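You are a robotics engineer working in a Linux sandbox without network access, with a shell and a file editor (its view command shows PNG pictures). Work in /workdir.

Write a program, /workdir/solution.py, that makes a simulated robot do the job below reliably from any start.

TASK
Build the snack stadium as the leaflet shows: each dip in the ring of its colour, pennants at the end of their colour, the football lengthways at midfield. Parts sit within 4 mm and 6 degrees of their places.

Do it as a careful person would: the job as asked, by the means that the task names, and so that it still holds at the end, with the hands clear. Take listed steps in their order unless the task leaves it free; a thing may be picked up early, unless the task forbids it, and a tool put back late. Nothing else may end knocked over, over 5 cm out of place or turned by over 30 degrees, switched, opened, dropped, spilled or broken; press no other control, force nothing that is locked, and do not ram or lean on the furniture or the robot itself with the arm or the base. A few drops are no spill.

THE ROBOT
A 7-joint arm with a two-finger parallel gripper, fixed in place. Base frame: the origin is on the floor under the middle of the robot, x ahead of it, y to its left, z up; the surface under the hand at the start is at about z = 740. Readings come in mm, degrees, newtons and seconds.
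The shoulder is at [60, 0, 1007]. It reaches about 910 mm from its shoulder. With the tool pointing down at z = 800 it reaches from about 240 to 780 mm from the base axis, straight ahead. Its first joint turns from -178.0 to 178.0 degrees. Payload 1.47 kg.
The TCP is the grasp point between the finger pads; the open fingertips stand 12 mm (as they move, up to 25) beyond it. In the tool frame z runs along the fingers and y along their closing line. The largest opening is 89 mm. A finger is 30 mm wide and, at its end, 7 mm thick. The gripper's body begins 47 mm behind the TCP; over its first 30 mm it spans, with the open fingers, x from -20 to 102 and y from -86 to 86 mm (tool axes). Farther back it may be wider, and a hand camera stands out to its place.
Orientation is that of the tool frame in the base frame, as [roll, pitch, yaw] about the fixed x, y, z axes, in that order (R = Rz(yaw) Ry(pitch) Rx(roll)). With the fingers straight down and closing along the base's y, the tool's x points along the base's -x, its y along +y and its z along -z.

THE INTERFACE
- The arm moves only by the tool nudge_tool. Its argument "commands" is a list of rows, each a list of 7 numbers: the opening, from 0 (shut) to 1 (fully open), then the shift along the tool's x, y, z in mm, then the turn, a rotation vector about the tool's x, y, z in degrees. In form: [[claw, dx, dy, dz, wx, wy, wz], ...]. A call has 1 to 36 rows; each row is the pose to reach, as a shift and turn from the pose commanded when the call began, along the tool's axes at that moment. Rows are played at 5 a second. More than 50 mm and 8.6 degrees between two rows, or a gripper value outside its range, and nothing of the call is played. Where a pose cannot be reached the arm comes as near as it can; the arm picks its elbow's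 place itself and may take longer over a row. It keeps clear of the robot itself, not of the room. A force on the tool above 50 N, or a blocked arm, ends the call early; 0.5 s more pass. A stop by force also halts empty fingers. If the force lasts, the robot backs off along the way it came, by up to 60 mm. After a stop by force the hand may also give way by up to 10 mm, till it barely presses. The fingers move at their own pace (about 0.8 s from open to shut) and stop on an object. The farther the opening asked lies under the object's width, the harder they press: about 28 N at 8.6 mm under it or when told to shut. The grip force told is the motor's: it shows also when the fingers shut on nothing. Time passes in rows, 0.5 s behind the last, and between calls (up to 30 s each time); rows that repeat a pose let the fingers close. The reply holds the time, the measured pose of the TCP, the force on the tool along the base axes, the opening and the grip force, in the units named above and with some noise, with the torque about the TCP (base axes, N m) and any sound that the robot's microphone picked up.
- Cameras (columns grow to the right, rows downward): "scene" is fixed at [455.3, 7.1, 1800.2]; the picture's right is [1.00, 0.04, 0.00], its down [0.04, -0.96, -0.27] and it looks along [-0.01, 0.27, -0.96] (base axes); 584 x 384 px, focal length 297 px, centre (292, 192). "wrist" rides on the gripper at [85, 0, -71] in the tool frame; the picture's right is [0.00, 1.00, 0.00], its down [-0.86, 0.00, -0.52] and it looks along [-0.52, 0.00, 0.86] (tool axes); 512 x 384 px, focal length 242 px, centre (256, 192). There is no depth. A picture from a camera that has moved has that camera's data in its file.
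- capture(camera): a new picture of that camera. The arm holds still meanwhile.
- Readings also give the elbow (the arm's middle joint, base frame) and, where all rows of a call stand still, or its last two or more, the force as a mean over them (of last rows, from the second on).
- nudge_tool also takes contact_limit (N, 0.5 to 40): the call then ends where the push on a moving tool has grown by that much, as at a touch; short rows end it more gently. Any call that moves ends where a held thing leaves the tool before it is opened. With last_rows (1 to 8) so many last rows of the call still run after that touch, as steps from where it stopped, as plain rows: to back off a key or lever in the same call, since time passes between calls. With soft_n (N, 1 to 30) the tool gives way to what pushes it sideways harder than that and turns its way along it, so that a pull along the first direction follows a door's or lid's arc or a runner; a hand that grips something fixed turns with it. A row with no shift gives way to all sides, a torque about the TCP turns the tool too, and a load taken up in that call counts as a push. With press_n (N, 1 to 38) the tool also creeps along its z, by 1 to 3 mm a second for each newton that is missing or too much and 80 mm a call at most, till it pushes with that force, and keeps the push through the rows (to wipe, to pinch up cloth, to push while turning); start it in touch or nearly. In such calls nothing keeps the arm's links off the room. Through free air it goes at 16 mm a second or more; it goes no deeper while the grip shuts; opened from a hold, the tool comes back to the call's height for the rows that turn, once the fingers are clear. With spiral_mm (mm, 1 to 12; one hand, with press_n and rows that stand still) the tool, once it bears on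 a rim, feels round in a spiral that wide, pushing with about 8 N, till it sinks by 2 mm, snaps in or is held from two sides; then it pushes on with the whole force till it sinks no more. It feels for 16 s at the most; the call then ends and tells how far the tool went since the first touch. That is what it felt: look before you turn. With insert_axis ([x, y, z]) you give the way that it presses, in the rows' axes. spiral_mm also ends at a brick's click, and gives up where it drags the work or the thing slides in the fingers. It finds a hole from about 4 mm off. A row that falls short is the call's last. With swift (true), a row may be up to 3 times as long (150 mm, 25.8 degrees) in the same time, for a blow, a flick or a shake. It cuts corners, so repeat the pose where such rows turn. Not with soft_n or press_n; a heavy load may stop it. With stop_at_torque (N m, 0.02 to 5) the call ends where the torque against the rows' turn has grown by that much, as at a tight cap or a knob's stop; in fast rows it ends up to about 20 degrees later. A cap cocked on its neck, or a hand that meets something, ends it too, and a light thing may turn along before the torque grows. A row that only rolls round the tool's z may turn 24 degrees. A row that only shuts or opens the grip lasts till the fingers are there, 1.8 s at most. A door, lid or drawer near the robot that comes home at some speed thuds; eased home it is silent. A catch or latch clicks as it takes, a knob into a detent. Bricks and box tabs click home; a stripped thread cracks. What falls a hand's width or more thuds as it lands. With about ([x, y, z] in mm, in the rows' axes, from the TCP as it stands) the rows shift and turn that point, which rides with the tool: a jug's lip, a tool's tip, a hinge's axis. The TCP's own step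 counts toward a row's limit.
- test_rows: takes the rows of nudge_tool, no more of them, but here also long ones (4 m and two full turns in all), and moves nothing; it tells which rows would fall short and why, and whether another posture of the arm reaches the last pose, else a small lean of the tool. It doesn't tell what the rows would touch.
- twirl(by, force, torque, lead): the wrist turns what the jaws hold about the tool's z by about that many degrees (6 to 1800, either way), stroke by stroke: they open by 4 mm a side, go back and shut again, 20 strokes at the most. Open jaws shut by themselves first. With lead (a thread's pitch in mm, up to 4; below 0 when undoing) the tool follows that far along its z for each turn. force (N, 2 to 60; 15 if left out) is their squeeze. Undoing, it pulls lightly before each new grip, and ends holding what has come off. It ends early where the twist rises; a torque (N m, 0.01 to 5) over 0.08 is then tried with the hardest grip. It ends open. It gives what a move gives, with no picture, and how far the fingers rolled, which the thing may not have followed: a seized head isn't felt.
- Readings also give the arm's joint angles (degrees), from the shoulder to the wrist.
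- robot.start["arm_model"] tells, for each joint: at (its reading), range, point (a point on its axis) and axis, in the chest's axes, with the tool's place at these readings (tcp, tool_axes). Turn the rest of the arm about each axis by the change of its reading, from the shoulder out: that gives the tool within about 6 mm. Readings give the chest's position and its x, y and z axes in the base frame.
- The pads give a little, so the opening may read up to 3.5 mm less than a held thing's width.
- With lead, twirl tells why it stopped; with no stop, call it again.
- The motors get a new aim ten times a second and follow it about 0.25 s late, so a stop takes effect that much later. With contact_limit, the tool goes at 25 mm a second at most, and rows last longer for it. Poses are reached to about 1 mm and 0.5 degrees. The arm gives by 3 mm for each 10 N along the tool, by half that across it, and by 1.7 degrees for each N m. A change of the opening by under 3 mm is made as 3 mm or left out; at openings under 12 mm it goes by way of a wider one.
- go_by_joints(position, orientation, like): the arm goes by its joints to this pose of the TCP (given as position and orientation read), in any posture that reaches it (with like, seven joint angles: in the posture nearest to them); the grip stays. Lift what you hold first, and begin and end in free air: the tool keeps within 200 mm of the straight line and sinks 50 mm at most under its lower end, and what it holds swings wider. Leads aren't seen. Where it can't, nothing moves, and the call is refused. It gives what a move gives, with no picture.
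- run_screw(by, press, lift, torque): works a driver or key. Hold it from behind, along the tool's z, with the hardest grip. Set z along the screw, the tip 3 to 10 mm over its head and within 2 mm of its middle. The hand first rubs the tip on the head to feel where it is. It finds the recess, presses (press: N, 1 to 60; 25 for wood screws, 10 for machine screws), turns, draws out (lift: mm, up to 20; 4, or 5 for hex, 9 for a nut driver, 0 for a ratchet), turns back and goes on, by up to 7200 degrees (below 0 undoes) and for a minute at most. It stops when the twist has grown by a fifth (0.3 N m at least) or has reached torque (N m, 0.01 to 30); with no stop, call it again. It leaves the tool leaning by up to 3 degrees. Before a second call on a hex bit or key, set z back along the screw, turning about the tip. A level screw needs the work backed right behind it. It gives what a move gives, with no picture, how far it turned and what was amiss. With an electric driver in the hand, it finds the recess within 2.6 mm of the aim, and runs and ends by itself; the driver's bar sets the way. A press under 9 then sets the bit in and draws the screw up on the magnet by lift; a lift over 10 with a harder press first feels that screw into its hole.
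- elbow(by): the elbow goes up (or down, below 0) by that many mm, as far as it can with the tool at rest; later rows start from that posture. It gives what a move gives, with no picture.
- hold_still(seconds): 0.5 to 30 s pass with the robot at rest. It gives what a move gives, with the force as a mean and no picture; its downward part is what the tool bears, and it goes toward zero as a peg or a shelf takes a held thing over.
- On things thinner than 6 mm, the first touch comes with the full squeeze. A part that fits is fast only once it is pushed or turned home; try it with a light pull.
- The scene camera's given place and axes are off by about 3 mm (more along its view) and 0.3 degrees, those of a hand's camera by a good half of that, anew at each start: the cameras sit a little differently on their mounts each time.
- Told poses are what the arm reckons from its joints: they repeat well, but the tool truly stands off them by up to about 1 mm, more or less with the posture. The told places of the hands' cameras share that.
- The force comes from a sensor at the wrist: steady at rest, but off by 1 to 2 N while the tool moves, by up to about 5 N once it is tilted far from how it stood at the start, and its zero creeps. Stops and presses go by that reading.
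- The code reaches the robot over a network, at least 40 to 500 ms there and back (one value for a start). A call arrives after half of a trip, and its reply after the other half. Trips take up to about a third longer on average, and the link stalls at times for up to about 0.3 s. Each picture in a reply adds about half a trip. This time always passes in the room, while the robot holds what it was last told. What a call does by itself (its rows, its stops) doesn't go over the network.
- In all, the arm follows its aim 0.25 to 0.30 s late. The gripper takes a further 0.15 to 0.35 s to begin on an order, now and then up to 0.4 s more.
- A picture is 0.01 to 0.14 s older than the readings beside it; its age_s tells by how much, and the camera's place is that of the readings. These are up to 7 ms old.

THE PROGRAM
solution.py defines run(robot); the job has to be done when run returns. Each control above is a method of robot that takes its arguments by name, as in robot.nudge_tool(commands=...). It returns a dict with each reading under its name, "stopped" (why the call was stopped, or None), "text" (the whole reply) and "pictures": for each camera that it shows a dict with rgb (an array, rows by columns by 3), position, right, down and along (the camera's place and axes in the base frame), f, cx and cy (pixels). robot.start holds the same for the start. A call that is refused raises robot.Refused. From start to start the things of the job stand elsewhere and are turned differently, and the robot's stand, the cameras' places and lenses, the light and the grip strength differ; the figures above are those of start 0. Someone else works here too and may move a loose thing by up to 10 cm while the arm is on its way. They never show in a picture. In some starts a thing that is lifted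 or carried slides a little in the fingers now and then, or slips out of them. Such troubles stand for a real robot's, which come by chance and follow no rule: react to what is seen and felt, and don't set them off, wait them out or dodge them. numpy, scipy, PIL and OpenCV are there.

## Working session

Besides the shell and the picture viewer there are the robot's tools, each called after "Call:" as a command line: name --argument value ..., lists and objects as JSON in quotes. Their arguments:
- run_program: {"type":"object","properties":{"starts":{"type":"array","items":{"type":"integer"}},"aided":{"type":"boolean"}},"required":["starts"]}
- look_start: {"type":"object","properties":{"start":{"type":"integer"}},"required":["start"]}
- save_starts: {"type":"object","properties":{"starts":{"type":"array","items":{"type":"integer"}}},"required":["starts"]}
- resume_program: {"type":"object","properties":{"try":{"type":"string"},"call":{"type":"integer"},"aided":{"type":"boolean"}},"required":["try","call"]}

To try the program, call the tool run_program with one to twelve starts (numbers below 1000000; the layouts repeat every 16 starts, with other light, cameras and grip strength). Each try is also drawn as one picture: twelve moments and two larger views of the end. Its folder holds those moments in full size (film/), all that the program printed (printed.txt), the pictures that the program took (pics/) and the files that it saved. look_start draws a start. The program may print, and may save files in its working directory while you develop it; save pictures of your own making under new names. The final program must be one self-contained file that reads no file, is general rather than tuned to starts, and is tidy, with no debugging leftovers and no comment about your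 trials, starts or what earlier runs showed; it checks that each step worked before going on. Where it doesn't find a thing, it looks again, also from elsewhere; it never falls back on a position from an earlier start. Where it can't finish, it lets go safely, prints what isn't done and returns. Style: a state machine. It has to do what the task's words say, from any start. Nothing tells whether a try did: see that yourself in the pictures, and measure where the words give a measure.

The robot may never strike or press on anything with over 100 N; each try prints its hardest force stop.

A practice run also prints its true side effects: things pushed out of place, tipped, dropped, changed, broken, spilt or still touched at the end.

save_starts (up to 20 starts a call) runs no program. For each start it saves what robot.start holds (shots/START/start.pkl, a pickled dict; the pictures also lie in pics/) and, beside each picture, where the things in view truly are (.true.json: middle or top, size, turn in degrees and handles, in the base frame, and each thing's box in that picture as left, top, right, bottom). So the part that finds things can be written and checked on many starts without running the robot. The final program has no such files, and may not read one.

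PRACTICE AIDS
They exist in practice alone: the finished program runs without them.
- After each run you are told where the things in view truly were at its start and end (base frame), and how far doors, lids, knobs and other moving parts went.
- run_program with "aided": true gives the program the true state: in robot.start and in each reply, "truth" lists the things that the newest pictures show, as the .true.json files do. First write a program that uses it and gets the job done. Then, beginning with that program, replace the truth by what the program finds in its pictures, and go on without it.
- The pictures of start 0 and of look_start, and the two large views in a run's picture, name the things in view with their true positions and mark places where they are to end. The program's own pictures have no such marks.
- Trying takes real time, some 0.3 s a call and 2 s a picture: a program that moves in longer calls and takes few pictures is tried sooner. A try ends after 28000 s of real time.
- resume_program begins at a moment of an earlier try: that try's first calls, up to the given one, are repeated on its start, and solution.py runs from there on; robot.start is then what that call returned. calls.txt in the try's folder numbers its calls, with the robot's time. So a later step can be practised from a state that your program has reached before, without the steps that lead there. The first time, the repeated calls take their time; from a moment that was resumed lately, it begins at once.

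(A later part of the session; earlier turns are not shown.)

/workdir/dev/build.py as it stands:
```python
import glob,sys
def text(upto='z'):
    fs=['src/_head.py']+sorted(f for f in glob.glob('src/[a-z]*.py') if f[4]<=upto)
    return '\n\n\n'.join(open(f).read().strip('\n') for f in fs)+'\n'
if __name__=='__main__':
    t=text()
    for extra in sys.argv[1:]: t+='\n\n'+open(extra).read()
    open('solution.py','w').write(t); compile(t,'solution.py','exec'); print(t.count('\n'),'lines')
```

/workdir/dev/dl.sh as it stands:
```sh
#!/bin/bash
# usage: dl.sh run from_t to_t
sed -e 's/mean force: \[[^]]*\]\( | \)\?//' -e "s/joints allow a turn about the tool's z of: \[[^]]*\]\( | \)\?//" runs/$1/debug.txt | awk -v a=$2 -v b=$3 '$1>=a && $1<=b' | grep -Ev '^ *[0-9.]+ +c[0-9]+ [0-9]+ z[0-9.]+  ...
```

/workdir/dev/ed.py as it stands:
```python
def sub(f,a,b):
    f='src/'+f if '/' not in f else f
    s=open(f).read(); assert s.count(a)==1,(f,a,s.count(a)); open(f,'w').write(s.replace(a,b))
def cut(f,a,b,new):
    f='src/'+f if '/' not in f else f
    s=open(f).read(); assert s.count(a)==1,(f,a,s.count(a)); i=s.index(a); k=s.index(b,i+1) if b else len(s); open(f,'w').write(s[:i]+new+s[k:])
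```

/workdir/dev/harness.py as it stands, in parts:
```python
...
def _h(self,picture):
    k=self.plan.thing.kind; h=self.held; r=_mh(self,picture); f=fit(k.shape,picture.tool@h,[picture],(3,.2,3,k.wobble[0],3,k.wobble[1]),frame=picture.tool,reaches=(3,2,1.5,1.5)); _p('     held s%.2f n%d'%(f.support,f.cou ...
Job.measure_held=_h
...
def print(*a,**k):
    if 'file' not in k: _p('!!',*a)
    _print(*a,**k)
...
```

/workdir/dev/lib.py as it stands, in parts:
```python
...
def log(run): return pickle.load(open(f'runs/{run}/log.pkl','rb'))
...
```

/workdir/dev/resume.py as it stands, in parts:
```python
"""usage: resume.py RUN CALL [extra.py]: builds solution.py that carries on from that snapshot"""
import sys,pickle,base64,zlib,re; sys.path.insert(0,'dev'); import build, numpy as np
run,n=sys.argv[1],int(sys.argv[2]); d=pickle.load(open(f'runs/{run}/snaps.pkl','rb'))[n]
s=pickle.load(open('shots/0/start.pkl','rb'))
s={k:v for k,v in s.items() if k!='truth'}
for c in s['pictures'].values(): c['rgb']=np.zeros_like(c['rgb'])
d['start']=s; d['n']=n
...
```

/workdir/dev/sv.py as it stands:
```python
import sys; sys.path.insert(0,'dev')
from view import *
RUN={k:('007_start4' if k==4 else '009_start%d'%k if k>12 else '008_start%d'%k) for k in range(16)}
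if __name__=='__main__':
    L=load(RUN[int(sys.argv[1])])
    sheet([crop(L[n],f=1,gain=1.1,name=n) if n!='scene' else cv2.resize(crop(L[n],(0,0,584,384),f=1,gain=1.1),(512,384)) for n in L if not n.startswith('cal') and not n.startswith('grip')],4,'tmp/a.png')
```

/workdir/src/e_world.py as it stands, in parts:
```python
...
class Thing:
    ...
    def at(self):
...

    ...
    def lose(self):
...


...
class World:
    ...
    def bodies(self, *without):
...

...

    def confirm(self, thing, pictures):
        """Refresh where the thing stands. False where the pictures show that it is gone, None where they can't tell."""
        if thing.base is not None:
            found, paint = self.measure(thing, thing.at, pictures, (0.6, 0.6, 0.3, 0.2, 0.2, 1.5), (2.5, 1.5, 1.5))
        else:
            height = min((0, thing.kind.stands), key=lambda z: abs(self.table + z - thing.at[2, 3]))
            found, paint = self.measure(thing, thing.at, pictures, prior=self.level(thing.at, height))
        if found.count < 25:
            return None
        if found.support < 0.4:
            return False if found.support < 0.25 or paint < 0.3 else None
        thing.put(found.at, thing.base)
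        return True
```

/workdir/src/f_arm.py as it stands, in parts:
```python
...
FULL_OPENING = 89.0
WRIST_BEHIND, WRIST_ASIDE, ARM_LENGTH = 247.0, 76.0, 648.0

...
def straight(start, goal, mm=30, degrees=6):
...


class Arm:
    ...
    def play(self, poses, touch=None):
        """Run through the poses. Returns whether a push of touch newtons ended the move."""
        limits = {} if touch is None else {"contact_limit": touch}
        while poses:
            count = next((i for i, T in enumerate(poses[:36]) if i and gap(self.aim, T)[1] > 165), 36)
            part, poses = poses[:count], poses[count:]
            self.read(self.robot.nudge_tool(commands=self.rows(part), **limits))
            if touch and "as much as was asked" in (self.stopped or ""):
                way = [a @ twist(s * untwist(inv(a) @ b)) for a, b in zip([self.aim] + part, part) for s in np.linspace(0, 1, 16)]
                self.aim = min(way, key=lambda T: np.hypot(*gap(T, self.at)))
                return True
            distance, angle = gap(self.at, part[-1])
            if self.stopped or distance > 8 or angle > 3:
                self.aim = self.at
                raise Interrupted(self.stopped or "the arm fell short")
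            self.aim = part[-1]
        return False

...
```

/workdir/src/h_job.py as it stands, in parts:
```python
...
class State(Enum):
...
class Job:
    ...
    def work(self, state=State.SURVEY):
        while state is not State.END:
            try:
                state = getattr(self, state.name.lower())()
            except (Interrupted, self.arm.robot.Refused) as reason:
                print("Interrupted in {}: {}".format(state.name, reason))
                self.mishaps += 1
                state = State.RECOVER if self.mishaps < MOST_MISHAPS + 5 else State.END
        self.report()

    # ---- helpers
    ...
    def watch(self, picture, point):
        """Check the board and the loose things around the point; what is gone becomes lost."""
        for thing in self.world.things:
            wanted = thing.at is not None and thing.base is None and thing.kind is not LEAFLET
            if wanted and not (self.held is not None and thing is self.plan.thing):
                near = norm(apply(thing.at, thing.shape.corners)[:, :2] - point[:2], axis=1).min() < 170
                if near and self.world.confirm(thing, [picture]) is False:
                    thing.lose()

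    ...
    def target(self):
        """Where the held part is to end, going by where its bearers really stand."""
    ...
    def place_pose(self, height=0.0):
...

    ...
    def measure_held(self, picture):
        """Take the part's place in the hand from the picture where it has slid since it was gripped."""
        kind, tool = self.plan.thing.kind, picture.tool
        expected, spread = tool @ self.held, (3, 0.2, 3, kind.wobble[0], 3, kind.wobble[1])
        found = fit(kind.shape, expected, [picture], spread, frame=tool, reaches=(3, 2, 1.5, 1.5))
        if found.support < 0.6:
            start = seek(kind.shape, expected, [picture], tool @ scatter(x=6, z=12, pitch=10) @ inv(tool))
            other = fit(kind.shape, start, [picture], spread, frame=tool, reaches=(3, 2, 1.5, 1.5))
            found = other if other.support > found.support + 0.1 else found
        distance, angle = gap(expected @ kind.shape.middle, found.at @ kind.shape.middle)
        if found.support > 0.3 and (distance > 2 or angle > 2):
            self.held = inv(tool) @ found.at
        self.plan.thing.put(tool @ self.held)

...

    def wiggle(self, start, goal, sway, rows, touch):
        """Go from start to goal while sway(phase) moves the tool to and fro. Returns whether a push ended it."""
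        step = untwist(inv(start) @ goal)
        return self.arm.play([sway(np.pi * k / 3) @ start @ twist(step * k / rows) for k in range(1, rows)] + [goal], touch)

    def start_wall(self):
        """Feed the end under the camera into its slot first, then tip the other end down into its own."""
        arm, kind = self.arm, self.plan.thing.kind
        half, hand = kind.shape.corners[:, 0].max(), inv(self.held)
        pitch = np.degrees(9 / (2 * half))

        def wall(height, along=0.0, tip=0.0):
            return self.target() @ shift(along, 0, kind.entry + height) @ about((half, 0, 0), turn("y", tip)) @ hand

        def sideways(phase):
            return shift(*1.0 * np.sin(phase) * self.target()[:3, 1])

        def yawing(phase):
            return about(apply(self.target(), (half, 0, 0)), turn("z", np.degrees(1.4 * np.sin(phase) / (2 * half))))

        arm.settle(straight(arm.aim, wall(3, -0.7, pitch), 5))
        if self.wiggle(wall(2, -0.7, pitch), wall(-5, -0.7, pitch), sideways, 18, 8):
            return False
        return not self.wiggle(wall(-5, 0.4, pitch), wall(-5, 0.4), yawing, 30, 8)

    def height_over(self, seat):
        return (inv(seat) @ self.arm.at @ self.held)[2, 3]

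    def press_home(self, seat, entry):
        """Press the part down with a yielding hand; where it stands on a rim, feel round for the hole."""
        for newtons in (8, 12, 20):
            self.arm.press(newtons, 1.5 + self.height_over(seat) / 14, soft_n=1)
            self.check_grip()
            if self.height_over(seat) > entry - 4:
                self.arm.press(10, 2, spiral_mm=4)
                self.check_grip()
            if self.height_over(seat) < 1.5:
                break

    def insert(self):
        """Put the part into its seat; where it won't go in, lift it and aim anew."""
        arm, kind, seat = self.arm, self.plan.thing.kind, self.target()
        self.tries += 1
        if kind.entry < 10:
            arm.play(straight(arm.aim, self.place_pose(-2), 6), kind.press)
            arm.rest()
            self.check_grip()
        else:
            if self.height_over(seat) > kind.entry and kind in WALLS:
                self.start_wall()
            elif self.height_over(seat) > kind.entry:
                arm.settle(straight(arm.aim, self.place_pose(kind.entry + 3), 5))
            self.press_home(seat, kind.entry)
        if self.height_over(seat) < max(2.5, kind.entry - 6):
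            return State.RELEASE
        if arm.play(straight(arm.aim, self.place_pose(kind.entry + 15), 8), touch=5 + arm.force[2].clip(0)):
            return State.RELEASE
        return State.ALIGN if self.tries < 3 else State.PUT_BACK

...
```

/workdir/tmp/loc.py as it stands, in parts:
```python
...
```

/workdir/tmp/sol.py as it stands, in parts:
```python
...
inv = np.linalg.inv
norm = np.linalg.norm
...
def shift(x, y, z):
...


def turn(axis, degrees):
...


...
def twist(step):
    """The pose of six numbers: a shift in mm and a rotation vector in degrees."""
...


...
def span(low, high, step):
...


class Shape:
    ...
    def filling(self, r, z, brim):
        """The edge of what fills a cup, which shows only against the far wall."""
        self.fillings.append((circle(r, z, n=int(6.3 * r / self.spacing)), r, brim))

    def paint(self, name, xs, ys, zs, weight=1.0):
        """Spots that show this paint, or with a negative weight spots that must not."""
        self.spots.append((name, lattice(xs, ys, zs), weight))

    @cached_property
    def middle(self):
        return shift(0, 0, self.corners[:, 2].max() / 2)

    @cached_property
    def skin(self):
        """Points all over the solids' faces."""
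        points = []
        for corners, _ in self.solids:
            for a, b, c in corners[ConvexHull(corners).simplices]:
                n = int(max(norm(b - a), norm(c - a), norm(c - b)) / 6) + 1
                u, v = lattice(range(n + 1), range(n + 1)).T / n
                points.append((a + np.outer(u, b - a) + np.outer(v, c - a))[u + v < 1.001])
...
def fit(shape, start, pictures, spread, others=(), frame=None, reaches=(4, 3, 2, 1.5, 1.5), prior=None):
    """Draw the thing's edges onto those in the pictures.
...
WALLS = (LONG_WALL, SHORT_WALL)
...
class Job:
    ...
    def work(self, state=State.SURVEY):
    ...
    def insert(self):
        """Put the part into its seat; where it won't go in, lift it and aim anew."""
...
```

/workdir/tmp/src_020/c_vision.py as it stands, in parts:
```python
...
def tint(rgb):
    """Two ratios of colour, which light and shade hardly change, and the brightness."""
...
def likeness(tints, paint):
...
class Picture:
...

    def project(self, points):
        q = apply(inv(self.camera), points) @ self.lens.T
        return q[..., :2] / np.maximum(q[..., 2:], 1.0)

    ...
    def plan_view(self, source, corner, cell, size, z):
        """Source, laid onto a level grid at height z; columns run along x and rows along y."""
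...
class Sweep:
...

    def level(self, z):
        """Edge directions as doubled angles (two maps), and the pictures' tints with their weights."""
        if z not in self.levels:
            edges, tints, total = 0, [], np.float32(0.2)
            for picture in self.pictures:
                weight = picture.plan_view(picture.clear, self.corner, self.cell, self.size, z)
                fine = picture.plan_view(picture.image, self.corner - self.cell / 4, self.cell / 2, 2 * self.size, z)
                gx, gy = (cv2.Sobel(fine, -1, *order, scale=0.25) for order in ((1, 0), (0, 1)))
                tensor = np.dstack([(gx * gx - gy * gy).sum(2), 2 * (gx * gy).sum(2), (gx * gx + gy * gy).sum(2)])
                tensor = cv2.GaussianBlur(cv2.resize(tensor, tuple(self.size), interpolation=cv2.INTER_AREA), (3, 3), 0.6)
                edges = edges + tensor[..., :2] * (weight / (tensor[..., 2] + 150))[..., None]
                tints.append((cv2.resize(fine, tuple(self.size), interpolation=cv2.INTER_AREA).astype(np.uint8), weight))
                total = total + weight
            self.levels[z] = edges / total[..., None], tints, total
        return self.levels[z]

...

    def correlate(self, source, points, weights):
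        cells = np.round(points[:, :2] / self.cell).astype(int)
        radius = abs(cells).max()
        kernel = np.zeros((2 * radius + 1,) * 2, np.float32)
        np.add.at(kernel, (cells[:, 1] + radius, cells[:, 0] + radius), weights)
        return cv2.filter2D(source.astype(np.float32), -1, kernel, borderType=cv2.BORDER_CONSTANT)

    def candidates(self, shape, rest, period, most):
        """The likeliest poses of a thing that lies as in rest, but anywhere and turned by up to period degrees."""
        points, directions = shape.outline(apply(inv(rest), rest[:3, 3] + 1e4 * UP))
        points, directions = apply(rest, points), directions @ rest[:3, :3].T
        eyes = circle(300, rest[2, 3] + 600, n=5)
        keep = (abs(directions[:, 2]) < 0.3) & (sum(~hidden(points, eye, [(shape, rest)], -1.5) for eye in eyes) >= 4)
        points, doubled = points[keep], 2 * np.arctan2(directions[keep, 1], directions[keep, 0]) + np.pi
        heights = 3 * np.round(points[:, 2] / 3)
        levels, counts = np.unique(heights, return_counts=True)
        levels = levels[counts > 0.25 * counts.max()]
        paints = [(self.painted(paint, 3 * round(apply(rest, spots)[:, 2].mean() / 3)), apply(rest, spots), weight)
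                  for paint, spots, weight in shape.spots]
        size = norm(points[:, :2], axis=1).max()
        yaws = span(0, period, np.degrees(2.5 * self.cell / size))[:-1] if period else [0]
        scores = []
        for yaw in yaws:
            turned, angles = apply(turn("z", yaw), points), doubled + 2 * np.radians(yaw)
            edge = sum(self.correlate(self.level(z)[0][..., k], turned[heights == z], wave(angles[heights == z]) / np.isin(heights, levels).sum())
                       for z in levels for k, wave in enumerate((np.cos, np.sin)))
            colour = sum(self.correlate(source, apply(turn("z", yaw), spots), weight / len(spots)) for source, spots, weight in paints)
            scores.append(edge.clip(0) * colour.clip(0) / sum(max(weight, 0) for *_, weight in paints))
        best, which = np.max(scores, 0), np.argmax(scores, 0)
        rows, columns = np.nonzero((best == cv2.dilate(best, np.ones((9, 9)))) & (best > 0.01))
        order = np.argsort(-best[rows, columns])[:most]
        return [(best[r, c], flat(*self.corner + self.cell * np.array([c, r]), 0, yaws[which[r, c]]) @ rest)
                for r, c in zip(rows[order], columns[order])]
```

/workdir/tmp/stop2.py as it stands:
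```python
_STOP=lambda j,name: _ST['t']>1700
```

View /workdir/tmp/o.png

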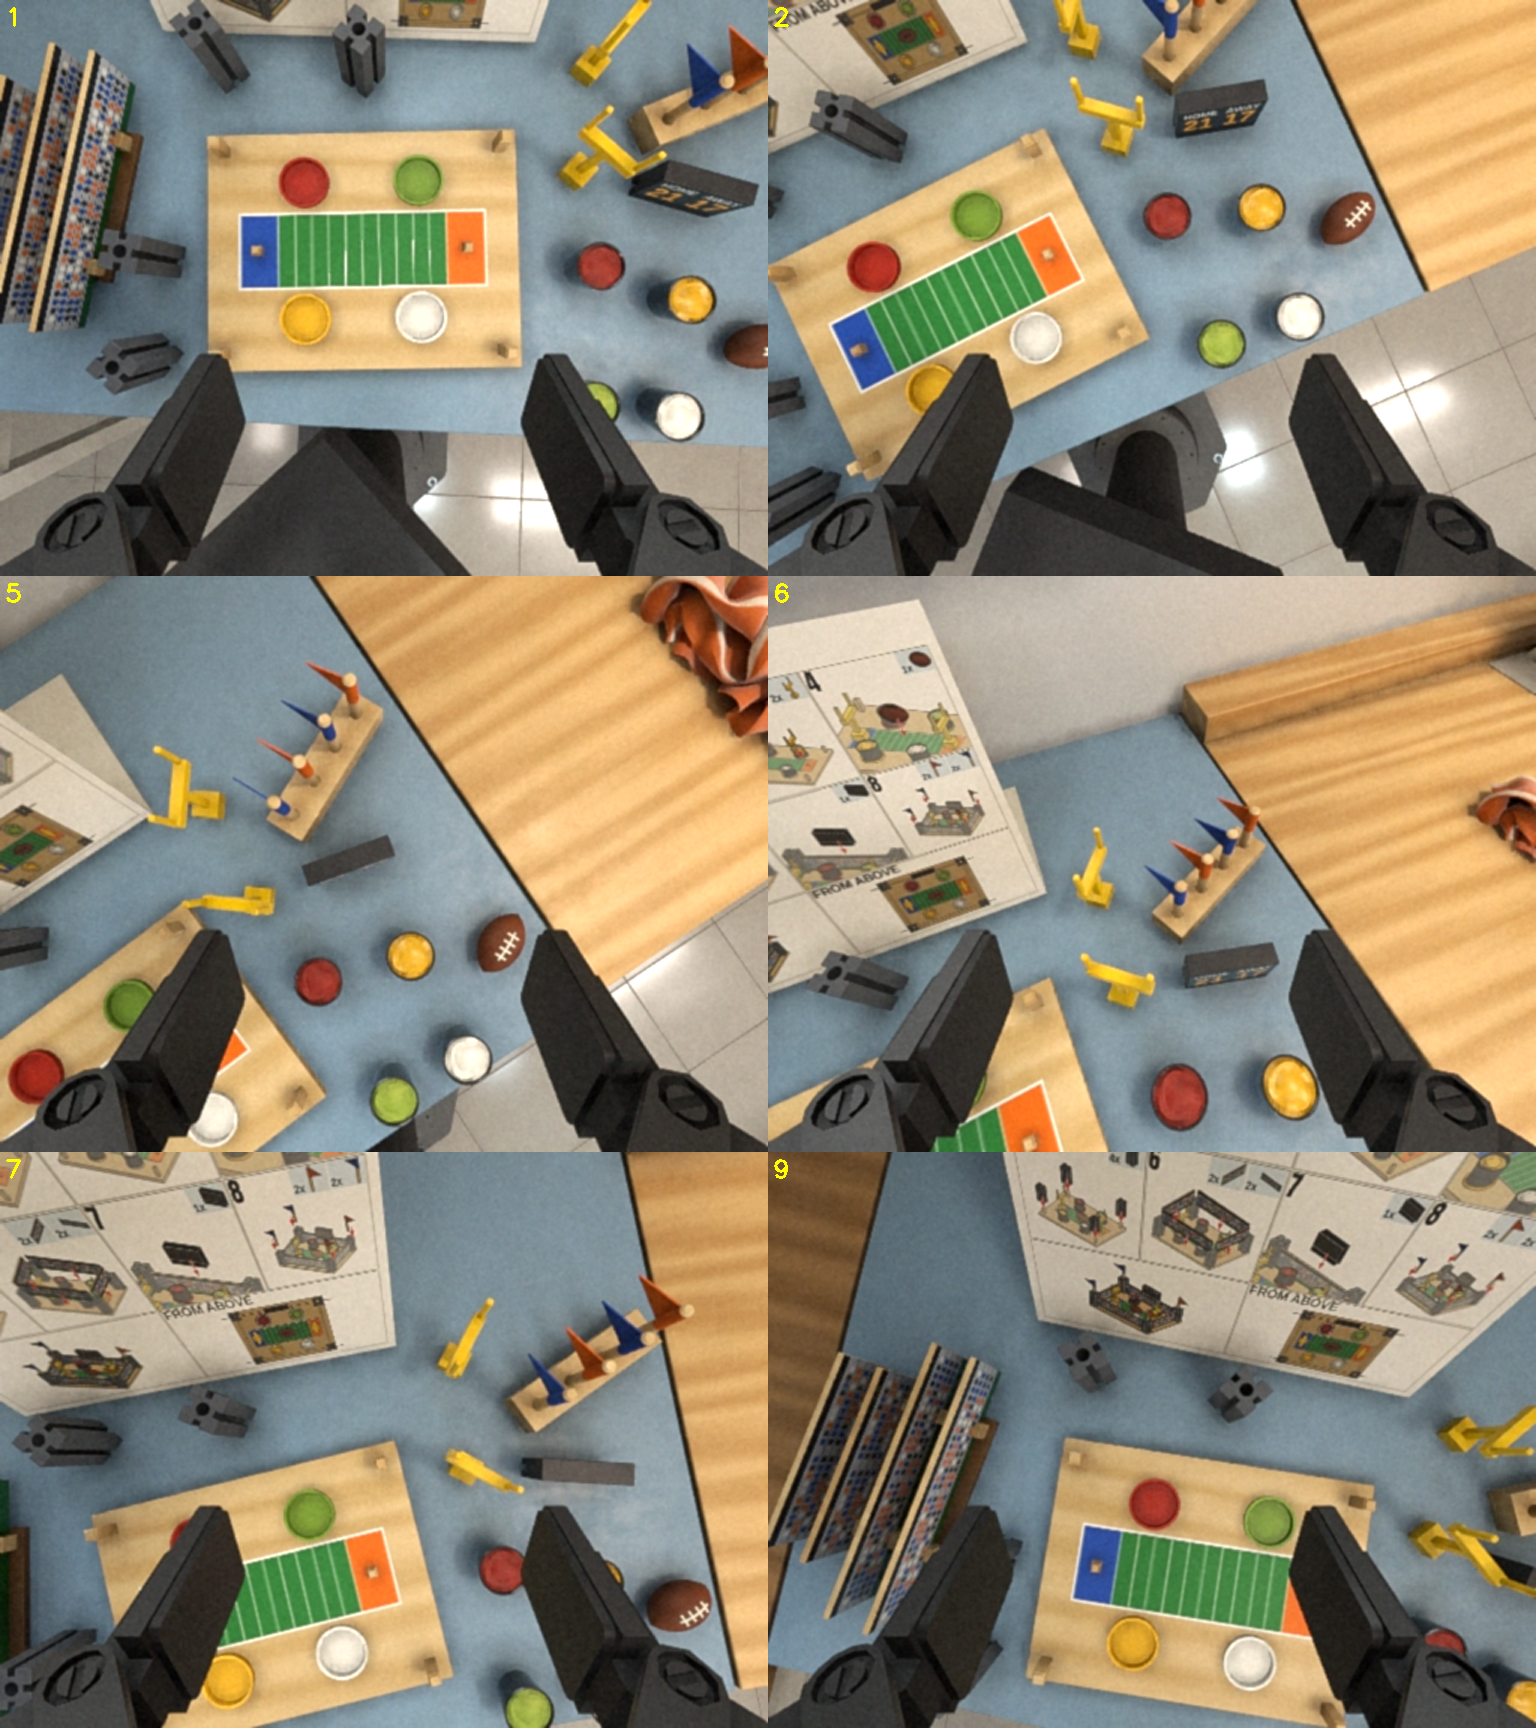

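```bash
cd /workdir; sed -n 105,123p runs/021_start9/debug.txt | cut -c1-220; grep -c . runs/021_start*/debug.txt; grep -n "SEARCH" runs/021_start*/debug.txt runs/020*/debug.txt runs/015*/debug.txt
```

```text
 246.1 INSERT call 91
 249.0    c92 5 co4 [-0.02  0.34 -0.29 -0.05  0.04  0.27] F[ 0.  -0.   0.5] M[0.02 0.01 0.01] w49.3 g18 stopped in row 5: TOUCH
 250.6    c93 3  [-0.02  0.34 -0.29 -0.05  0.04  0.27] F[-0.17  0.15  0.2 ] M[ 0.01 -0.    0.01] w49.3 g18 
 250.6 RELEASE call 93
 252.7    c94 4  z787.2 F[-0.1, 0.0, 0.0] M[0.0, -0.01, 0.0] w70.1 g0 
 255.3    c95 8  z836.6 F[0.2, 0.0, 0.0] M[0.0, 0.03, -0.01] w70.1 g0 
 255.3 VERIFY call 95
 255.3    pic 33 call 96
 255.3      fit board s0.94 p0.83 n344 [-0.   -0.29 -0.29 -0.09  0.03  0.02]
 255.3      fit red dip s0.86 p0.85 n170 [-0.13 -0.35 -0.28  0.   -0.02 -0.05]
 255.3    placed red dip [-0.13 -0.35 -0.28  0.   -0.02 -0.05] OK
 255.3 CHOOSE call 96
 255.3    the green dip at (62, 74) on the board cost 1.9 grip 0.7 pick 0.2 place 1.0 open 70/70 at [ 0.  0. 39.] pick [-39. 309. 779. -39.  -0.  -0.] place [ -6. 421. 791.   6.  -0.   0.] cpu 0.9
 255.3 APPROACH call 97
 263.4    pic 34 call 99
 263.4      fit green dip s0.78 p0.83 n189 [ 0.74  0.57 -0.12 -0.   -0.01 -0.55]
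 269.9    pic 35 call 102
 269.9      fit green dip s0.07 p0.01 n194 [ 0.67 -1.25 -0.    0.01  0.    0.05]
 269.9 CHOOSE call 102
runs/021_start4/debug.txt:740
runs/021_start5/debug.txt:21
runs/021_start6/debug.txt:21
runs/021_start7/debug.txt:575
runs/021_start8/debug.txt:609
runs/021_start9/debug.txt:186
runs/021_start9/debug.txt:124: 269.9 SEARCH call 102
runs/021_start9/debug.txt:148: 317.2 SEARCH call 124
runs/015_start0/debug.txt:282: 467.8 SEARCH call 211
runs/015_start2/debug.txt:33: 122.2 SEARCH call 43
runs/015_start3/debug.txt:95: 204.1 SEARCH call 85
```

```bash
cd /workdir; grep -n "wall at" runs/021_start8/debug.txt | head -3 | cut -c1-200; t=$(grep "wall at" runs/021_start8/debug.txt | head -1 | awk '{print int($1)}'); dev/dl.sh 021_start8 $t $((t+165)) | grep -v "pic \|fit board\|fit tower" | cut -c1-200 | head -70
```

```text
365: 564.2    the long wall at (0, -110) on the board cost 2.8 grip 0.3 pick 1.2 place 1.3 open 26/26 at [ 7.5  -0.   53.13] pick [ 80. 578. 802. -43.   0. -22.] place [ 53. 327. 805.  86.  -0. -22.] 
401: 632.7    the long wall at (0, 110) on the board cost 2.0 grip 0.3 pick 0.3 place 1.3 open 26/26 at [ 7.5  -0.   53.13] pick [ 53. 326. 843.  86.  -0. -26.] place [ 51. 546. 805.  87.   0. -22.] c
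410: 646.3    the long wall at (0, 110) on the board cost 3.5 grip 0.3 pick 0.4 place 1.3 open 26/26 at [ 7.5  -0.   53.13] pick [ 52. 333. 802. -94.  -0. -22.] place [ 52. 546. 806.  87.  -0. -22.] c
 564.2    c265 9  z878.5 F[0.0, -0.2, 0.1] M[0.03, 0.01, -0.02] w56.0 g0 
 564.2 VERIFY call 265
 564.2    placed tower [ 0.34 -0.08  0.24 -0.03 -0.02  0.45] OK
 564.2 CHOOSE call 266
 564.2    the long wall at (0, -110) on the board cost 2.8 grip 0.3 pick 1.2 place 1.3 open 26/26 at [ 7.5  -0.   53.13] pick [ 80. 578. 802. -43.   0. -22.] place [ 53. 327. 805.  86.  -0. -22.] cpu 
 564.2 APPROACH call 267
 570.2      fit long wall s0.92 p0.73 n229 [ 0.13 -1.99 -0.04 -0.    0.   -0.09]
 574.7      fit long wall s0.95 p0.86 n176 [ 0.09 -0.51 -0.05  0.    0.    0.16]
 579.3      fit long wall s0.99 p0.63 n113 [-0.    0.42 -0.06 -0.    0.01 -0.04]
 579.3 GRASP call 275
 581.8    c276 4  z801.6 F[0.3, -0.2, 0.1] M[0.03, 0.03, 0.01] w6.1 g27 
 583.8    c277 5 co5 z831.5 F[0.1, -0.3, -0.6] M[0.03, 0.01, 0.0] w6.1 g27 
 583.8 CARRY call 277
 590.6 ALIGN call 278
 590.6      held s0.96 n84 [ 0.25 -0.2  -0.64 -0.01 -0.27 -0.01] 
 594.3      held s0.98 n84 [ 0.35 -0.21 -0.87 -0.01 -0.25 -0.02] 
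 594.3 INSERT call 282
 596.4    c283 5  [-0.84 -0.13 82.57 -0.33  2.09  0.12] F[-0.08 -0.07 -0.3 ] M[ 0.01 -0.   -0.01] w6.1 g27 
 600.7    c284 18 co8 [-0.71  0.4  75.78  0.23  1.49  0.24] F[-0.89  0.42  2.8 ] M[ 0.01 -0.39  0.03] w6.1 g27 
 607.4    c285 30 co8 [ 0.94  0.61 70.6   0.32 -0.51 -0.12] F[-0.91  0.13  1.6 ] M[ 0.01 -0.23  0.02] w6.1 g27 
 614.5    c286 32 pr8so1 [ 4.56  0.31 37.91  0.32 -5.01  0.2 ] F[-0.9   0.27  2.7 ] M[-0.02 -0.4  -0.02] w6.1 g27 
 619.5    c287 21 pr12so1 [ 4.35  0.41 36.91 -0.04 -4.91  0.13] F[ 0.91 -0.12 12.  ] M[ 0.03 -0.36 -0.03] w6.1 g27 
 624.2    c288 20 pr20so1 [ 3.74  0.42 36.84 -0.04 -4.41  0.13] F[ 0.58 -0.8  17.6 ] M[ 0.03 -0.36  0.01] w6.1 g27 
 624.2 RELEASE call 288
 626.9    c289 4  z843.0 F[0.2, -0.1, 0.0] M[0.0, 0.03, -0.01] w26.0 g0 
 629.9    c290 11  z907.8 F[0.3, 0.0, 0.0] M[0.0, 0.04, 0.0] w26.0 g0 
 629.9 !! Interrupted in RELEASE: the arm fell short
 629.9 RECOVER call 290
 632.7 CHOOSE call 292
 632.7    the long wall at (0, 110) on the board cost 2.0 grip 0.3 pick 0.3 place 1.3 open 26/26 at [ 7.5  -0.   53.13] pick [ 53. 326. 843.  86.  -0. -26.] place [ 51. 546. 805.  87.   0. -22.] cpu 2
 632.7 APPROACH call 293
 637.1      fit long wall s0.62 p0.84 n198 [ -3.1    0.63 -40.46  -0.01   4.39  -0.61]
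 641.3      fit long wall s0.52 p0.69 n180 [ 0.   -0.64 -0.04  0.    0.    0.16]
 646.3      fit long wall s0.66 p0.25 n112 [ 7.   -7.33 -0.04 -0.    0.   -0.39]
 646.3 CHOOSE call 301
 646.3    the long wall at (0, 110) on the board cost 3.5 grip 0.3 pick 0.4 place 1.3 open 26/26 at [ 7.5  -0.   53.13] pick [ 52. 333. 802. -94.  -0. -22.] place [ 52. 546. 806.  87.  -0. -22.] cpu 2
 646.3 APPROACH call 302
 660.2      fit long wall s0.58 p0.73 n233 [ 4.4   8.51  0.07 -0.    0.    0.61]
 664.8      fit long wall s0.56 p0.70 n190 [-3.91 -0.8  -0.01  0.02  0.   -0.17]
 667.5    c309 7 co5 z820.7 F[0.4, -0.1, 1.9] M[0.04, 0.06, -0.01] w26.0 g0 stopped in row 5: TOUCH
 667.5 !! Interrupted in APPROACH: something is in the way
 667.5 RECOVER call 309
 671.9 CHOOSE call 311
 671.9    the long wall at (0, 110) on the board cost 3.5 grip 0.3 pick 0.4 place 1.3 open 26/26 at [ 7.5  -0.   53.13] pick [ 53. 325. 802. -94.  -0. -22.] place [ 51. 546. 806.  87.  -0. -22.] cpu 2
 671.9 APPROACH call 312
 675.9      fit long wall s0.75 p0.88 n237 [-0.68 -0.35  0.04 -0.    0.   -0.28]
 680.5      fit long wall s0.51 p0.66 n172 [-8.   -0.54 -0.03 -0.02 -0.   -0.04]
 683.2    c318 7 co5 z818.9 F[0.6, -0.6, 2.5] M[0.11, 0.1, -0.02] w26.0 g0 stopped in row 6: TOUCH
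 683.2 !! Interrupted in APPROACH: something is in the way
 683.2 RECOVER call 318
 687.5 CHOOSE call 320
 687.5    the long wall at (0, 110) on the board cost 4.1 grip 0.9 pick 0.4 place 1.3 open 26/26 at [ 8.89 -0.   53.59] pick [ 51. 325. 802. -93.  -0. -15.] place [ 52. 546. 806.  87.  -0. -15.] cpu 1
 687.5 APPROACH call 321
 691.7      fit long wall s0.73 p0.86 n231 [ 4.44  0.78  0.01 -0.   -0.    0.26]
 696.3      fit long wall s0.59 p0.65 n176 [-0.   -0.66 -0.02  0.    0.   -0.22]
 699.2    c327 6 co5 z813.7 F[0.4, 0.0, 1.3] M[0.04, 0.08, 0.0] w26.0 g0 stopped in row 6: TOUCH
 699.2 !! Interrupted in APPROACH: something is in the way
 699.2 RECOVER call 327
 703.7 CHOOSE call 329
 703.7    the long wall at (0, 110) on the board cost 3.5 grip 0.3 pick 0.4 place 1.3 open 26/26 at [ 7.5  -0.   53.13] pick [ 52. 326. 802. -94.  -0. -22.] place [ 51. 546. 806.  87.  -0. -22.] cpu 1
 703.7 APPROACH call 330
 707.9      fit long wall s0.81 p0.91 n228 [-0.22  0.59  0.04  0.   -0.    0.08]
 712.5      fit long wall s0.56 p0.65 n181 [ 0.6  -0.38  0.    0.    0.01  0.09]
 715.1    c336 7 co5 z819.2 F[0.8, -0.2, 1.1] M[0.03, 0.09, -0.03] w26.0 g0 stopped in row 6: TOUCH
 715.1 !! Interrupted in APPROACH: something is in the way
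 715.1 RECOVER call 336
 719.4 CHOOSE call 338
 719.4    the long wall at (0, 110) on the board cost 3.5 grip 0.3 pick 0.4 place 1.3 open 26/26 at [ 7.5  -0.   53.13] pick [ 52. 326. 802. -94.  -0. -22.] place [ 51. 546. 806.  87.  -0. -22.] cpu 1
 719.4 APPROACH call 339
 723.4      fit long wall s0.82 p0.85 n226 [-0.53  0.28 -0.   -0.01 -0.01 -0.06]
```

```bash
cd /workdir; cat dev/ed.py; cat > tmp/e1.py <<'EOF'
from ed import *
# --- sweep memory
cut('c_vision.py','    def level(self, z):','    def correlate(','''    def cover(self, z):
        return [picture.plan_view(picture.clear, self.corner, self.cell, self.size, z) for picture in self.pictures]

    def level(self, z):
        """Edge directions as doubled angles (two maps)."""
        if z not in self.levels:
            edges, cover = 0, self.cover(z)
            for picture, weight in zip(self.pictures, cover):
                x, y, width, height = cv2.boundingRect((weight > 0).astype(np.uint8))
                if width:
                    size, window = np.array([width, height]), np.s_[y:y + height, x:x + width]
                    fine = picture.plan_view(picture.image, self.corner + self.cell * np.array([x - 0.25, y - 0.25]), self.cell / 2, 2 * size, z)
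                    gx, gy = (cv2.Sobel(fine, -1, *order, scale=0.25) for order in ((1, 0), (0, 1)))
                    tensor = np.dstack([(a * b) @ np.ones(3, np.float32) for a, b in ((gx - gy, gx + gy), (2 * gx, gy))] + [(gx * gx + gy * gy) @ np.ones(3, np.float32)])
                    tensor = cv2.GaussianBlur(cv2.resize(tensor, tuple(size), interpolation=cv2.INTER_AREA), (3, 3), 0.6)
                    edges[window] += tensor[..., :2] * (weight[window] / (tensor[..., 2] + 150))[..., None]
            self.levels[z] = edges / (sum(cover) + 0.2)[..., None]
        return self.levels[z]

    def painted(self, paint, z):
        cover = self.cover(z)
        views = (picture.plan_view(likeness(picture.tints, paint).astype(np.float32), self.corner, self.cell, self.size, z)
                 for picture in self.pictures)
        return sum(view * weight for view, weight in zip(views, cover)) / (sum(cover) + 0.2)

''')
sub('c_vision.py','edges, cover = 0, self.cover(z)','edges, cover = np.zeros((*self.size, 2), np.float32), self.cover(z)')
sub('c_vision.py','self.level(z)[0][..., k]','self.level(z)[..., k]')
sub('c_vision.py','''    def project(self, points):''','''    @cached_property
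    def tints(self):
        return tint(self.image)

    def project(self, points):''')
sub('c_vision.py','''        scores = []
        for yaw in yaws:''','''        best, which = np.zeros((2, *self.size), np.float32)
        for yaw in yaws:''')
sub('c_vision.py','''            scores.append(edge.clip(0) * colour.clip(0) / sum(max(weight, 0) for *_, weight in paints))
        best, which = np.max(scores, 0), np.argmax(scores, 0)
''','''            score = edge.clip(0) * colour.clip(0) / sum(max(weight, 0) for *_, weight in paints)
            best, which = np.maximum(best, score), np.where(score > best, yaw, which)
''')
sub('c_vision.py','0, yaws[which[r, c]]) @ rest)','0, which[r, c]) @ rest)')
EOF
PYTHONPATH=dev python tmp/e1.py && /usr/bin/time -v python tmp/loc.py 021_start8 2>&1 | grep -v "^\s*[A-Z].*: \|^\s*Percent" ; /usr/bin/time -v true 2>&1 | head -1
```

```text
def sub(f,a,b):
    f='src/'+f if '/' not in f else f
    s=open(f).read(); assert s.count(a)==1,(f,a,s.count(a)); open(f,'w').write(s.replace(a,b))
def cut(f,a,b,new):
    f='src/'+f if '/' not in f else f
    s=open(f).read(); assert s.count(a)==1,(f,a,s.count(a)); i=s.index(a); k=s.index(b,i+1) if b else len(s); open(f,'w').write(s[:i]+new+s[k:])
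bash: line 171: /usr/bin/time: No such file or directory
bash: line 171: /usr/bin/time: No such file or directory
```

```bash
cd /workdir; cat >> tmp/loc.py <<'EOF'
import resource; print('peak MB',resource.getrusage(resource.RUSAGE_SELF).ru_maxrss//1000)
EOF
python tmp/loc.py 021_start8
```

```text
021_start8 cpu 48 lost []
  board            [334. 339. -41.] s0.80 p0.83 stadium field [-1.3 -1.3] -0.2
  leaflet          [487. 539. -44.] s0.54 p0.35
  pennant holder   [721. 201. 160.] s0.80 p0.53
  long wall        [134. 598.  37.] s0.92 p0.84 long stadium wall [-2.5 -1.8] 0.2
  long wall        [159. 566.  37.] s0.92 p0.91 long stadium wall [-2.4 -1.6] 0.2
  short wall       [110. 630.  37.] s0.83 p0.62 short stadium wall [-2.6 -1.8] 0.2
  short wall       [ 87. 662.  37.] s0.85 p0.89 short stadium wall [-2.2 -2.2] 0.2
  goal post        [565. 244.   6.] s0.60 p0.68 goal post [-2.1  0.4] 0.7
  goal post        [655. 320.  97.] s0.75 p0.76 goal post [-3.5 -0.6] -0.6
  scoreboard       [625. 153. 121.] s0.71 p0.80 scoreboard [-2.2  0.3] 0.4
  blue pennant     [660. 223.  70.] s0.70 p0.40
  orange pennant   [779. 180.  68.] s0.72 p0.42
  orange pennant   [700. 209.  68.] s0.72 p0.44
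  blue pennant     [739. 195.  67.] s0.73 p0.39
  tower            [358. 593.  -4.] s0.77 p0.81 corner tower [-2.3 -1.2] -0.4
  tower            [165. 479.  37.] s0.78 p0.86 corner tower [-0.9 -2.1] -0.9
  tower            [ 90. 403.   7.] s0.79 p0.83 corner tower [-0.7 -1.8] -0.0
  tower            [466. 485.  10.] s0.70 p0.84 corner tower [-3.3 -1. ] 0.2
  football         [572. -19. 159.] s0.93 p0.80
  red dip          [501. 159.  -1.] s0.55 p0.87 salsa dip [ 0.1 -0.5] -15.8
  green dip        [398.  61.  -1.] s0.63 p0.82 guacamole dip [-2.1 -0.4] -17.1
  yellow dip       [543.  73.  -2.] s0.64 p0.82 queso dip [-1.8 -0.6] 42.3
  white dip        [453.  -3.  -3.] s0.70 p0.85 sour cream dip [-2.  -0.1] 34.0
peak MB 386
```

```bash
cd /workdir; cat > tmp/w1.py <<'EOF'
import sys; sys.path.insert(0,'dev')
from lib import *
for run in sys.argv[1:]:
    L=log(run); last={}
    truth=[t for e in L[:16] for t in e['truth'] or [] if 'wall' in t['name'] and 'stadium' in t['name']]
    for i,e in enumerate(L):
        for k,(n,T,s) in enumerate(e['things']):
            if 'wall' in n and T is not None and not s:
                c=min(truth,key=lambda q:norm(q['centre'][:2]-T[:2,3])); d=(T[:3,:3].T@np.r_[T[:2,3]-c['centre'][:2],0])[:2]
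                if norm(d)<25 and (k not in last or abs(d[0]-last[k])>1): print(run,i,e['state'],k,n,d); last[k]=d[0]
EOF
python tmp/w1.py 021_start8 021_start7 021_start4
```

```text
021_start8 16 approach 3 long wall [-3.13  0.08]
021_start8 16 approach 4 long wall [-2.86  0.19]
021_start8 16 approach 5 short wall [-3.16  0.1 ]
021_start8 16 approach 6 short wall [-3.07 -0.49]
021_start8 60 approach 4 long wall [-1.8   1.93]
021_start8 78 approach 3 long wall [-7.7   4.83]
021_start8 79 align 4 long wall [-8.92  2.72]
021_start8 83 approach 3 long wall [-1.21  0.95]
021_start8 83 approach 5 short wall [-1.79  1.02]
021_start8 83 approach 6 short wall [-2.06  1.04]
021_start7 16 approach 3 long wall [-0.95 -0.66]
021_start7 16 approach 4 long wall [-0.33 -0.7 ]
021_start7 16 approach 5 short wall [-1.01 -0.92]
021_start7 16 approach 6 short wall [-0.62 -0.68]
021_start7 61 align 3 long wall [-2.52 -0.43]
021_start7 61 align 4 long wall [2.27 4.07]
021_start7 65 approach 3 long wall [-1.1  -0.59]
021_start7 65 approach 4 long wall [-0.34 -0.67]
021_start7 83 approach 4 long wall [ 0.77 -0.98]
021_start7 84 align 6 short wall [4.95 4.22]
021_start7 88 approach 6 short wall [-0.31 -0.64]
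021_start7 89 approach 3 long wall [-0.04 -0.69]
021_start4 16 approach 3 long wall [ 1.3  -0.28]
021_start4 16 approach 4 long wall [ 1.43 -0.69]
021_start4 16 approach 5 short wall [0.85 0.07]
021_start4 16 approach 6 short wall [ 1.1  -0.48]
021_start4 59 approach 4 long wall [ 0.21 -0.26]
021_start4 59 approach 6 short wall [-0.09 -0.05]
021_start4 60 approach 3 long wall [0.12 0.18]
021_start4 60 approach 4 long wall [-0.91  0.2 ]
021_start4 71 approach 4 long wall [0.14 0.47]
021_start4 78 approach 4 long wall [-2.4   0.16]
021_start4 83 approach 3 long wall [ 1.41 -0.56]
021_start4 83 approach 4 long wall [ 1.31 -0.32]
021_start4 96 approach 6 short wall [ 0.91 -1.17]
```

```bash
cd /workdir; cat > tmp/e2.py <<'EOF'
from ed import *
sub('e_world.py','''    def confirm(self, thing, pictures):''','''    def unmoved(self, thing, pictures):
        """Whether the pictures fail to show that the thing has left its place."""
        found = fit(thing.shape, thing.at, pictures, (1.5, 1.5, 1, 0.3, 0.3, 1.5), self.bodies(thing), reaches=(2.5, 1.5))
        return found.count < 25 or found.support > 0.45

    def confirm(self, thing, pictures):''')
sub('h_job.py','''                if near and self.world.confirm(thing, [picture]) is False:
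                    thing.lose()''','''                measured = thing in (self.world.board, self.plan.thing) or near and not self.world.unmoved(thing, [picture])
                if near and measured and self.world.confirm(thing, [picture]) is False:
                    thing.lose()''')
sub('f_arm.py','''        self.aim = self.at

    def settle''','''        self.aim = self.at @ twist(-GIVE * np.r_[self.force @ self.at[:3, :3], self.torque @ self.at[:3, :3]])

    def settle''')
sub('f_arm.py','''WRIST_BEHIND, WRIST_ASIDE''','''GIVE = np.array([0.15, 0.15, 0.3, 1.7, 1.7, 1.7])     # of the tool, in mm for a newton and degrees for a newton metre
WRIST_BEHIND, WRIST_ASIDE''')
sub('h_job.py','''        expected, spread = tool @ self.held, (3, 0.2, 3, kind.wobble[0], 3, kind.wobble[1])''','''        expected, spread = tool @ self.held, (0.7 if kind in WALLS else 3, 0.6, 3, kind.wobble[0], 3, kind.wobble[1])''')
cut('h_job.py','    def wiggle(self','    def height_over(','''    def start_wall(self):
        """Feed the end under the camera into its slot first, then tip the other end down into its own.

        The torque tells where an end stands on its tower; that end is then swayed and drawn back till it sinks.
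        """
        arm, kind, seat = self.arm, self.plan.thing.kind, self.target()
        half, along = kind.shape.corners[:, 0].max(), -0.5

        def tool(near, far, end=1, sway=0.0):
            pitch, yaw = np.degrees(np.array([far - near, end * sway]) / (2 * half))
            wall = seat @ shift(along, sway / 2, kind.entry + (near + far) / 2) @ turn("z", yaw) @ turn("y", pitch)
            return wall @ inv(self.held)

        heights = [(h, h + 8) for h in span(-5, 6, 1.4)[::-1]] + [(-5, h) for h in span(-5, 1.7, 1.4)[::-1]]
        arm.settle(straight(arm.aim, tool(*heights[0]), 5))
        free = np.r_[arm.force, arm.torque]
        for near, far in heights[1:]:
            arm.play([tool(near, far)] * 3)
            for rub in range(12):
                force, torque = (np.r_[arm.force, arm.torque] - free).reshape(2, 3) @ seat[:3, :3]
                if abs(torque[1]) < 0.1 and force[2] < 1.5:
                    break
                if rub == 11 or abs(force[0]) > 3.5:
                    return False
                end = -np.sign(torque[1])
                along -= 1.1 * end * (rub > 0)
                arm.play([tool(near, far, end, sway) for sway in (1, 2, 2, 0.7, -0.7, -2, -2, -1, 0.5, 0, 0)])
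        return True

''')
sub('h_job.py','''            if self.height_over(seat) < 1.5:
                break''','''            if self.height_over(seat) < 3:
                break
        self.arm.play([self.arm.at] * 2)''')
cut('h_job.py','''        else:
            if self.height_over(seat) > kind.entry and kind in WALLS:''','''            return State.RELEASE
        if arm.play(straight(arm.aim, self.place_pose(kind.entry + 15)''','''        elif self.height_over(seat) < kind.entry:
            self.press_home(seat, kind.entry)
        elif kind not in WALLS:
            arm.settle(straight(arm.aim, self.place_pose(kind.entry + 3), 5))
            self.press_home(seat, kind.entry)
        elif self.start_wall():
            self.press_home(seat, kind.entry)
        if self.height_over(seat) < np.clip(kind.entry - 6, 2.5, 24):
''')
sub('h_job.py','''                self.mishaps += 1
''','''                self.mishaps += 1
                if state is State.APPROACH:
                    self.plan.slot.attempts += 1
''')
EOF
PYTHONPATH=dev python tmp/e2.py && sed -i 's/(3,.2,3,k.wobble/(3,.6,3,k.wobble/' dev/harness.py && python dev/build.py dev/harness.py tmp/stop2.py && grep -n "def insert" -A26 src/h_job.py
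```

```text
1614 lines
360:    def insert(self):
361-        """Put the part into its seat; where it won't go in, lift it and aim anew."""
362-        arm, kind, seat = self.arm, self.plan.thing.kind, self.target()
363-        self.tries += 1
364-        if kind.entry < 10:
365-            arm.play(straight(arm.aim, self.place_pose(-2), 6), kind.press)
366-            arm.rest()
367-            self.check_grip()
368-        elif self.height_over(seat) < kind.entry:
369-            self.press_home(seat, kind.entry)
370-        elif kind not in WALLS:
371-            arm.settle(straight(arm.aim, self.place_pose(kind.entry + 3), 5))
372-            self.press_home(seat, kind.entry)
373-        elif self.start_wall():
374-            self.press_home(seat, kind.entry)
375-        if self.height_over(seat) < np.clip(kind.entry - 6, 2.5, 24):
376-            return State.RELEASE
377-        if arm.play(straight(arm.aim, self.place_pose(kind.entry + 15), 8), touch=5 + arm.force[2].clip(0)):
378-            return State.RELEASE
379-        return State.ALIGN if self.tries < 3 else State.PUT_BACK
380-
381-    def let_go(self, opening):
382-        """Open the hand and draw it up clear of the part."""
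383-        arm, thing = self.arm, self.plan.thing
384-        thing.put(arm.at @ self.held)
385-        self.held = None
386-        arm.set_jaws(opening)
```

```bash
cd /workdir; cat > tmp/stop3.py <<'EOF'
_STOP=lambda j,name: name=='choose'
def _go(j,state):
    j.held=j.held@shift(6,0,0)
    j.measure_held=lambda p: None
    j.work(state)
EOF
python dev/resume.py 015_start0 294 tmp/stop3.py
```

```text
resume align 294
```

Call:
resume_program --try "015_start0" --call 294 --aided true

```text
start 0: the program ran to its end; ended at 792 s after 70 calls; force stops 0; side effects: none; picture: runs/022_start0/film.png
truly, at the start (base frame, mm): stadium field middle [363.0, 322.0, 761.0], turned -45.0 degrees; corner tower middle [128.0, 437.0, 778.0], turned -80.0 degrees; corner tower middle [226.0, 529.0, 778.0], turned -32.0 degrees; corner tower middle [502.0, 532.0, 778.0], turned 21.0 degrees; corner tower middle [356.0, 610.0, 778.0], turned -23.0 degrees; long stadium wall middle [174.0, 572.0, 777.0], turned 41.0 degrees; long stadium wall middle [148.0, 602.0, 777.0], turned 41.0 degrees; short stadium wall middle [121.0, 632.0, 777.0], turned 41.0 degrees; short stadium wall middle [95.0, 662.0, 777.0], turned 41.0 degrees; salsa dip middle [512.0, 170.0, 758.0], turned -45.0 degrees; guacamole dip middle [463.0, 105.0, 758.0], turned -74.0 degrees; queso dip middle [604.0, 77.0, 758.0], turned -42.0 degrees; sour cream dip middle [508.0, 19.0, 758.0], turned -41.0 degrees; goal post middle [765.0, 302.0, 792.0], turned -16.0 degrees; goal post middle [617.0, 332.0, 792.0], turned -180.0 degrees; scoreboard middle [617.0, 151.0, 767.0], turned 131.0 degrees
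truly, at the end (base frame, mm): stadium field middle [363.0, 322.0, 761.0], turned -45.0 degrees; corner tower middle [334.0, 506.0, 789.0], turned -135.0 degrees; corner tower middle [547.0, 295.0, 789.0], turned -44.0 degrees; corner tower middle [179.0, 349.0, 789.0], turned 45.0 degrees; corner tower middle [393.0, 139.0, 789.0], turned -44.0 degrees; long stadium wall middle [174.0, 572.0, 777.0], turned 41.0 degrees; long stadium wall middle [148.0, 602.0, 777.0], turned 41.0 degrees; short stadium wall middle [122.0, 632.0, 777.0], turned 41.0 degrees; short stadium wall middle [81.0, 650.0, 777.0], turned 41.0 degrees; salsa dip middle [371.0, 418.0, 770.0], turned 46.0 degrees; guacamole dip middle [460.0, 332.0, 770.0], turned -43.0 degrees; queso dip middle [268.0, 313.0, 770.0], turned -24.0 degrees; sour cream dip middle [356.0, 227.0, 770.0], turned -10.0 degrees; goal post middle [283.0, 401.0, 804.0], turned -45.0 degrees; goal post middle [444.0, 243.0, 804.0], turned 135.0 degrees; scoreboard middle [617.0, 151.0, 767.0], turned 131.0 degrees
Interrupted in INSERT: the arm fell short
Interrupted in PUT_BACK: the arm fell short
Not done: the long wall at (0, 110) on the board
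Not done: the long wall at (0, -110) on the board
Not done: the short wall at (150, 0) on the board
Not done: the short wall at (-150, 0) on the board
Not done: the scoreboard at (0, 110) on the board
Not done: the blue pennant at (-150, 110) on the board
Not done: the orange pennant at (150, 110) on the board
Not done: the orange pennant at (150, -110) on the board
Not done: the blue pennant at (-150, -110) on the board
```

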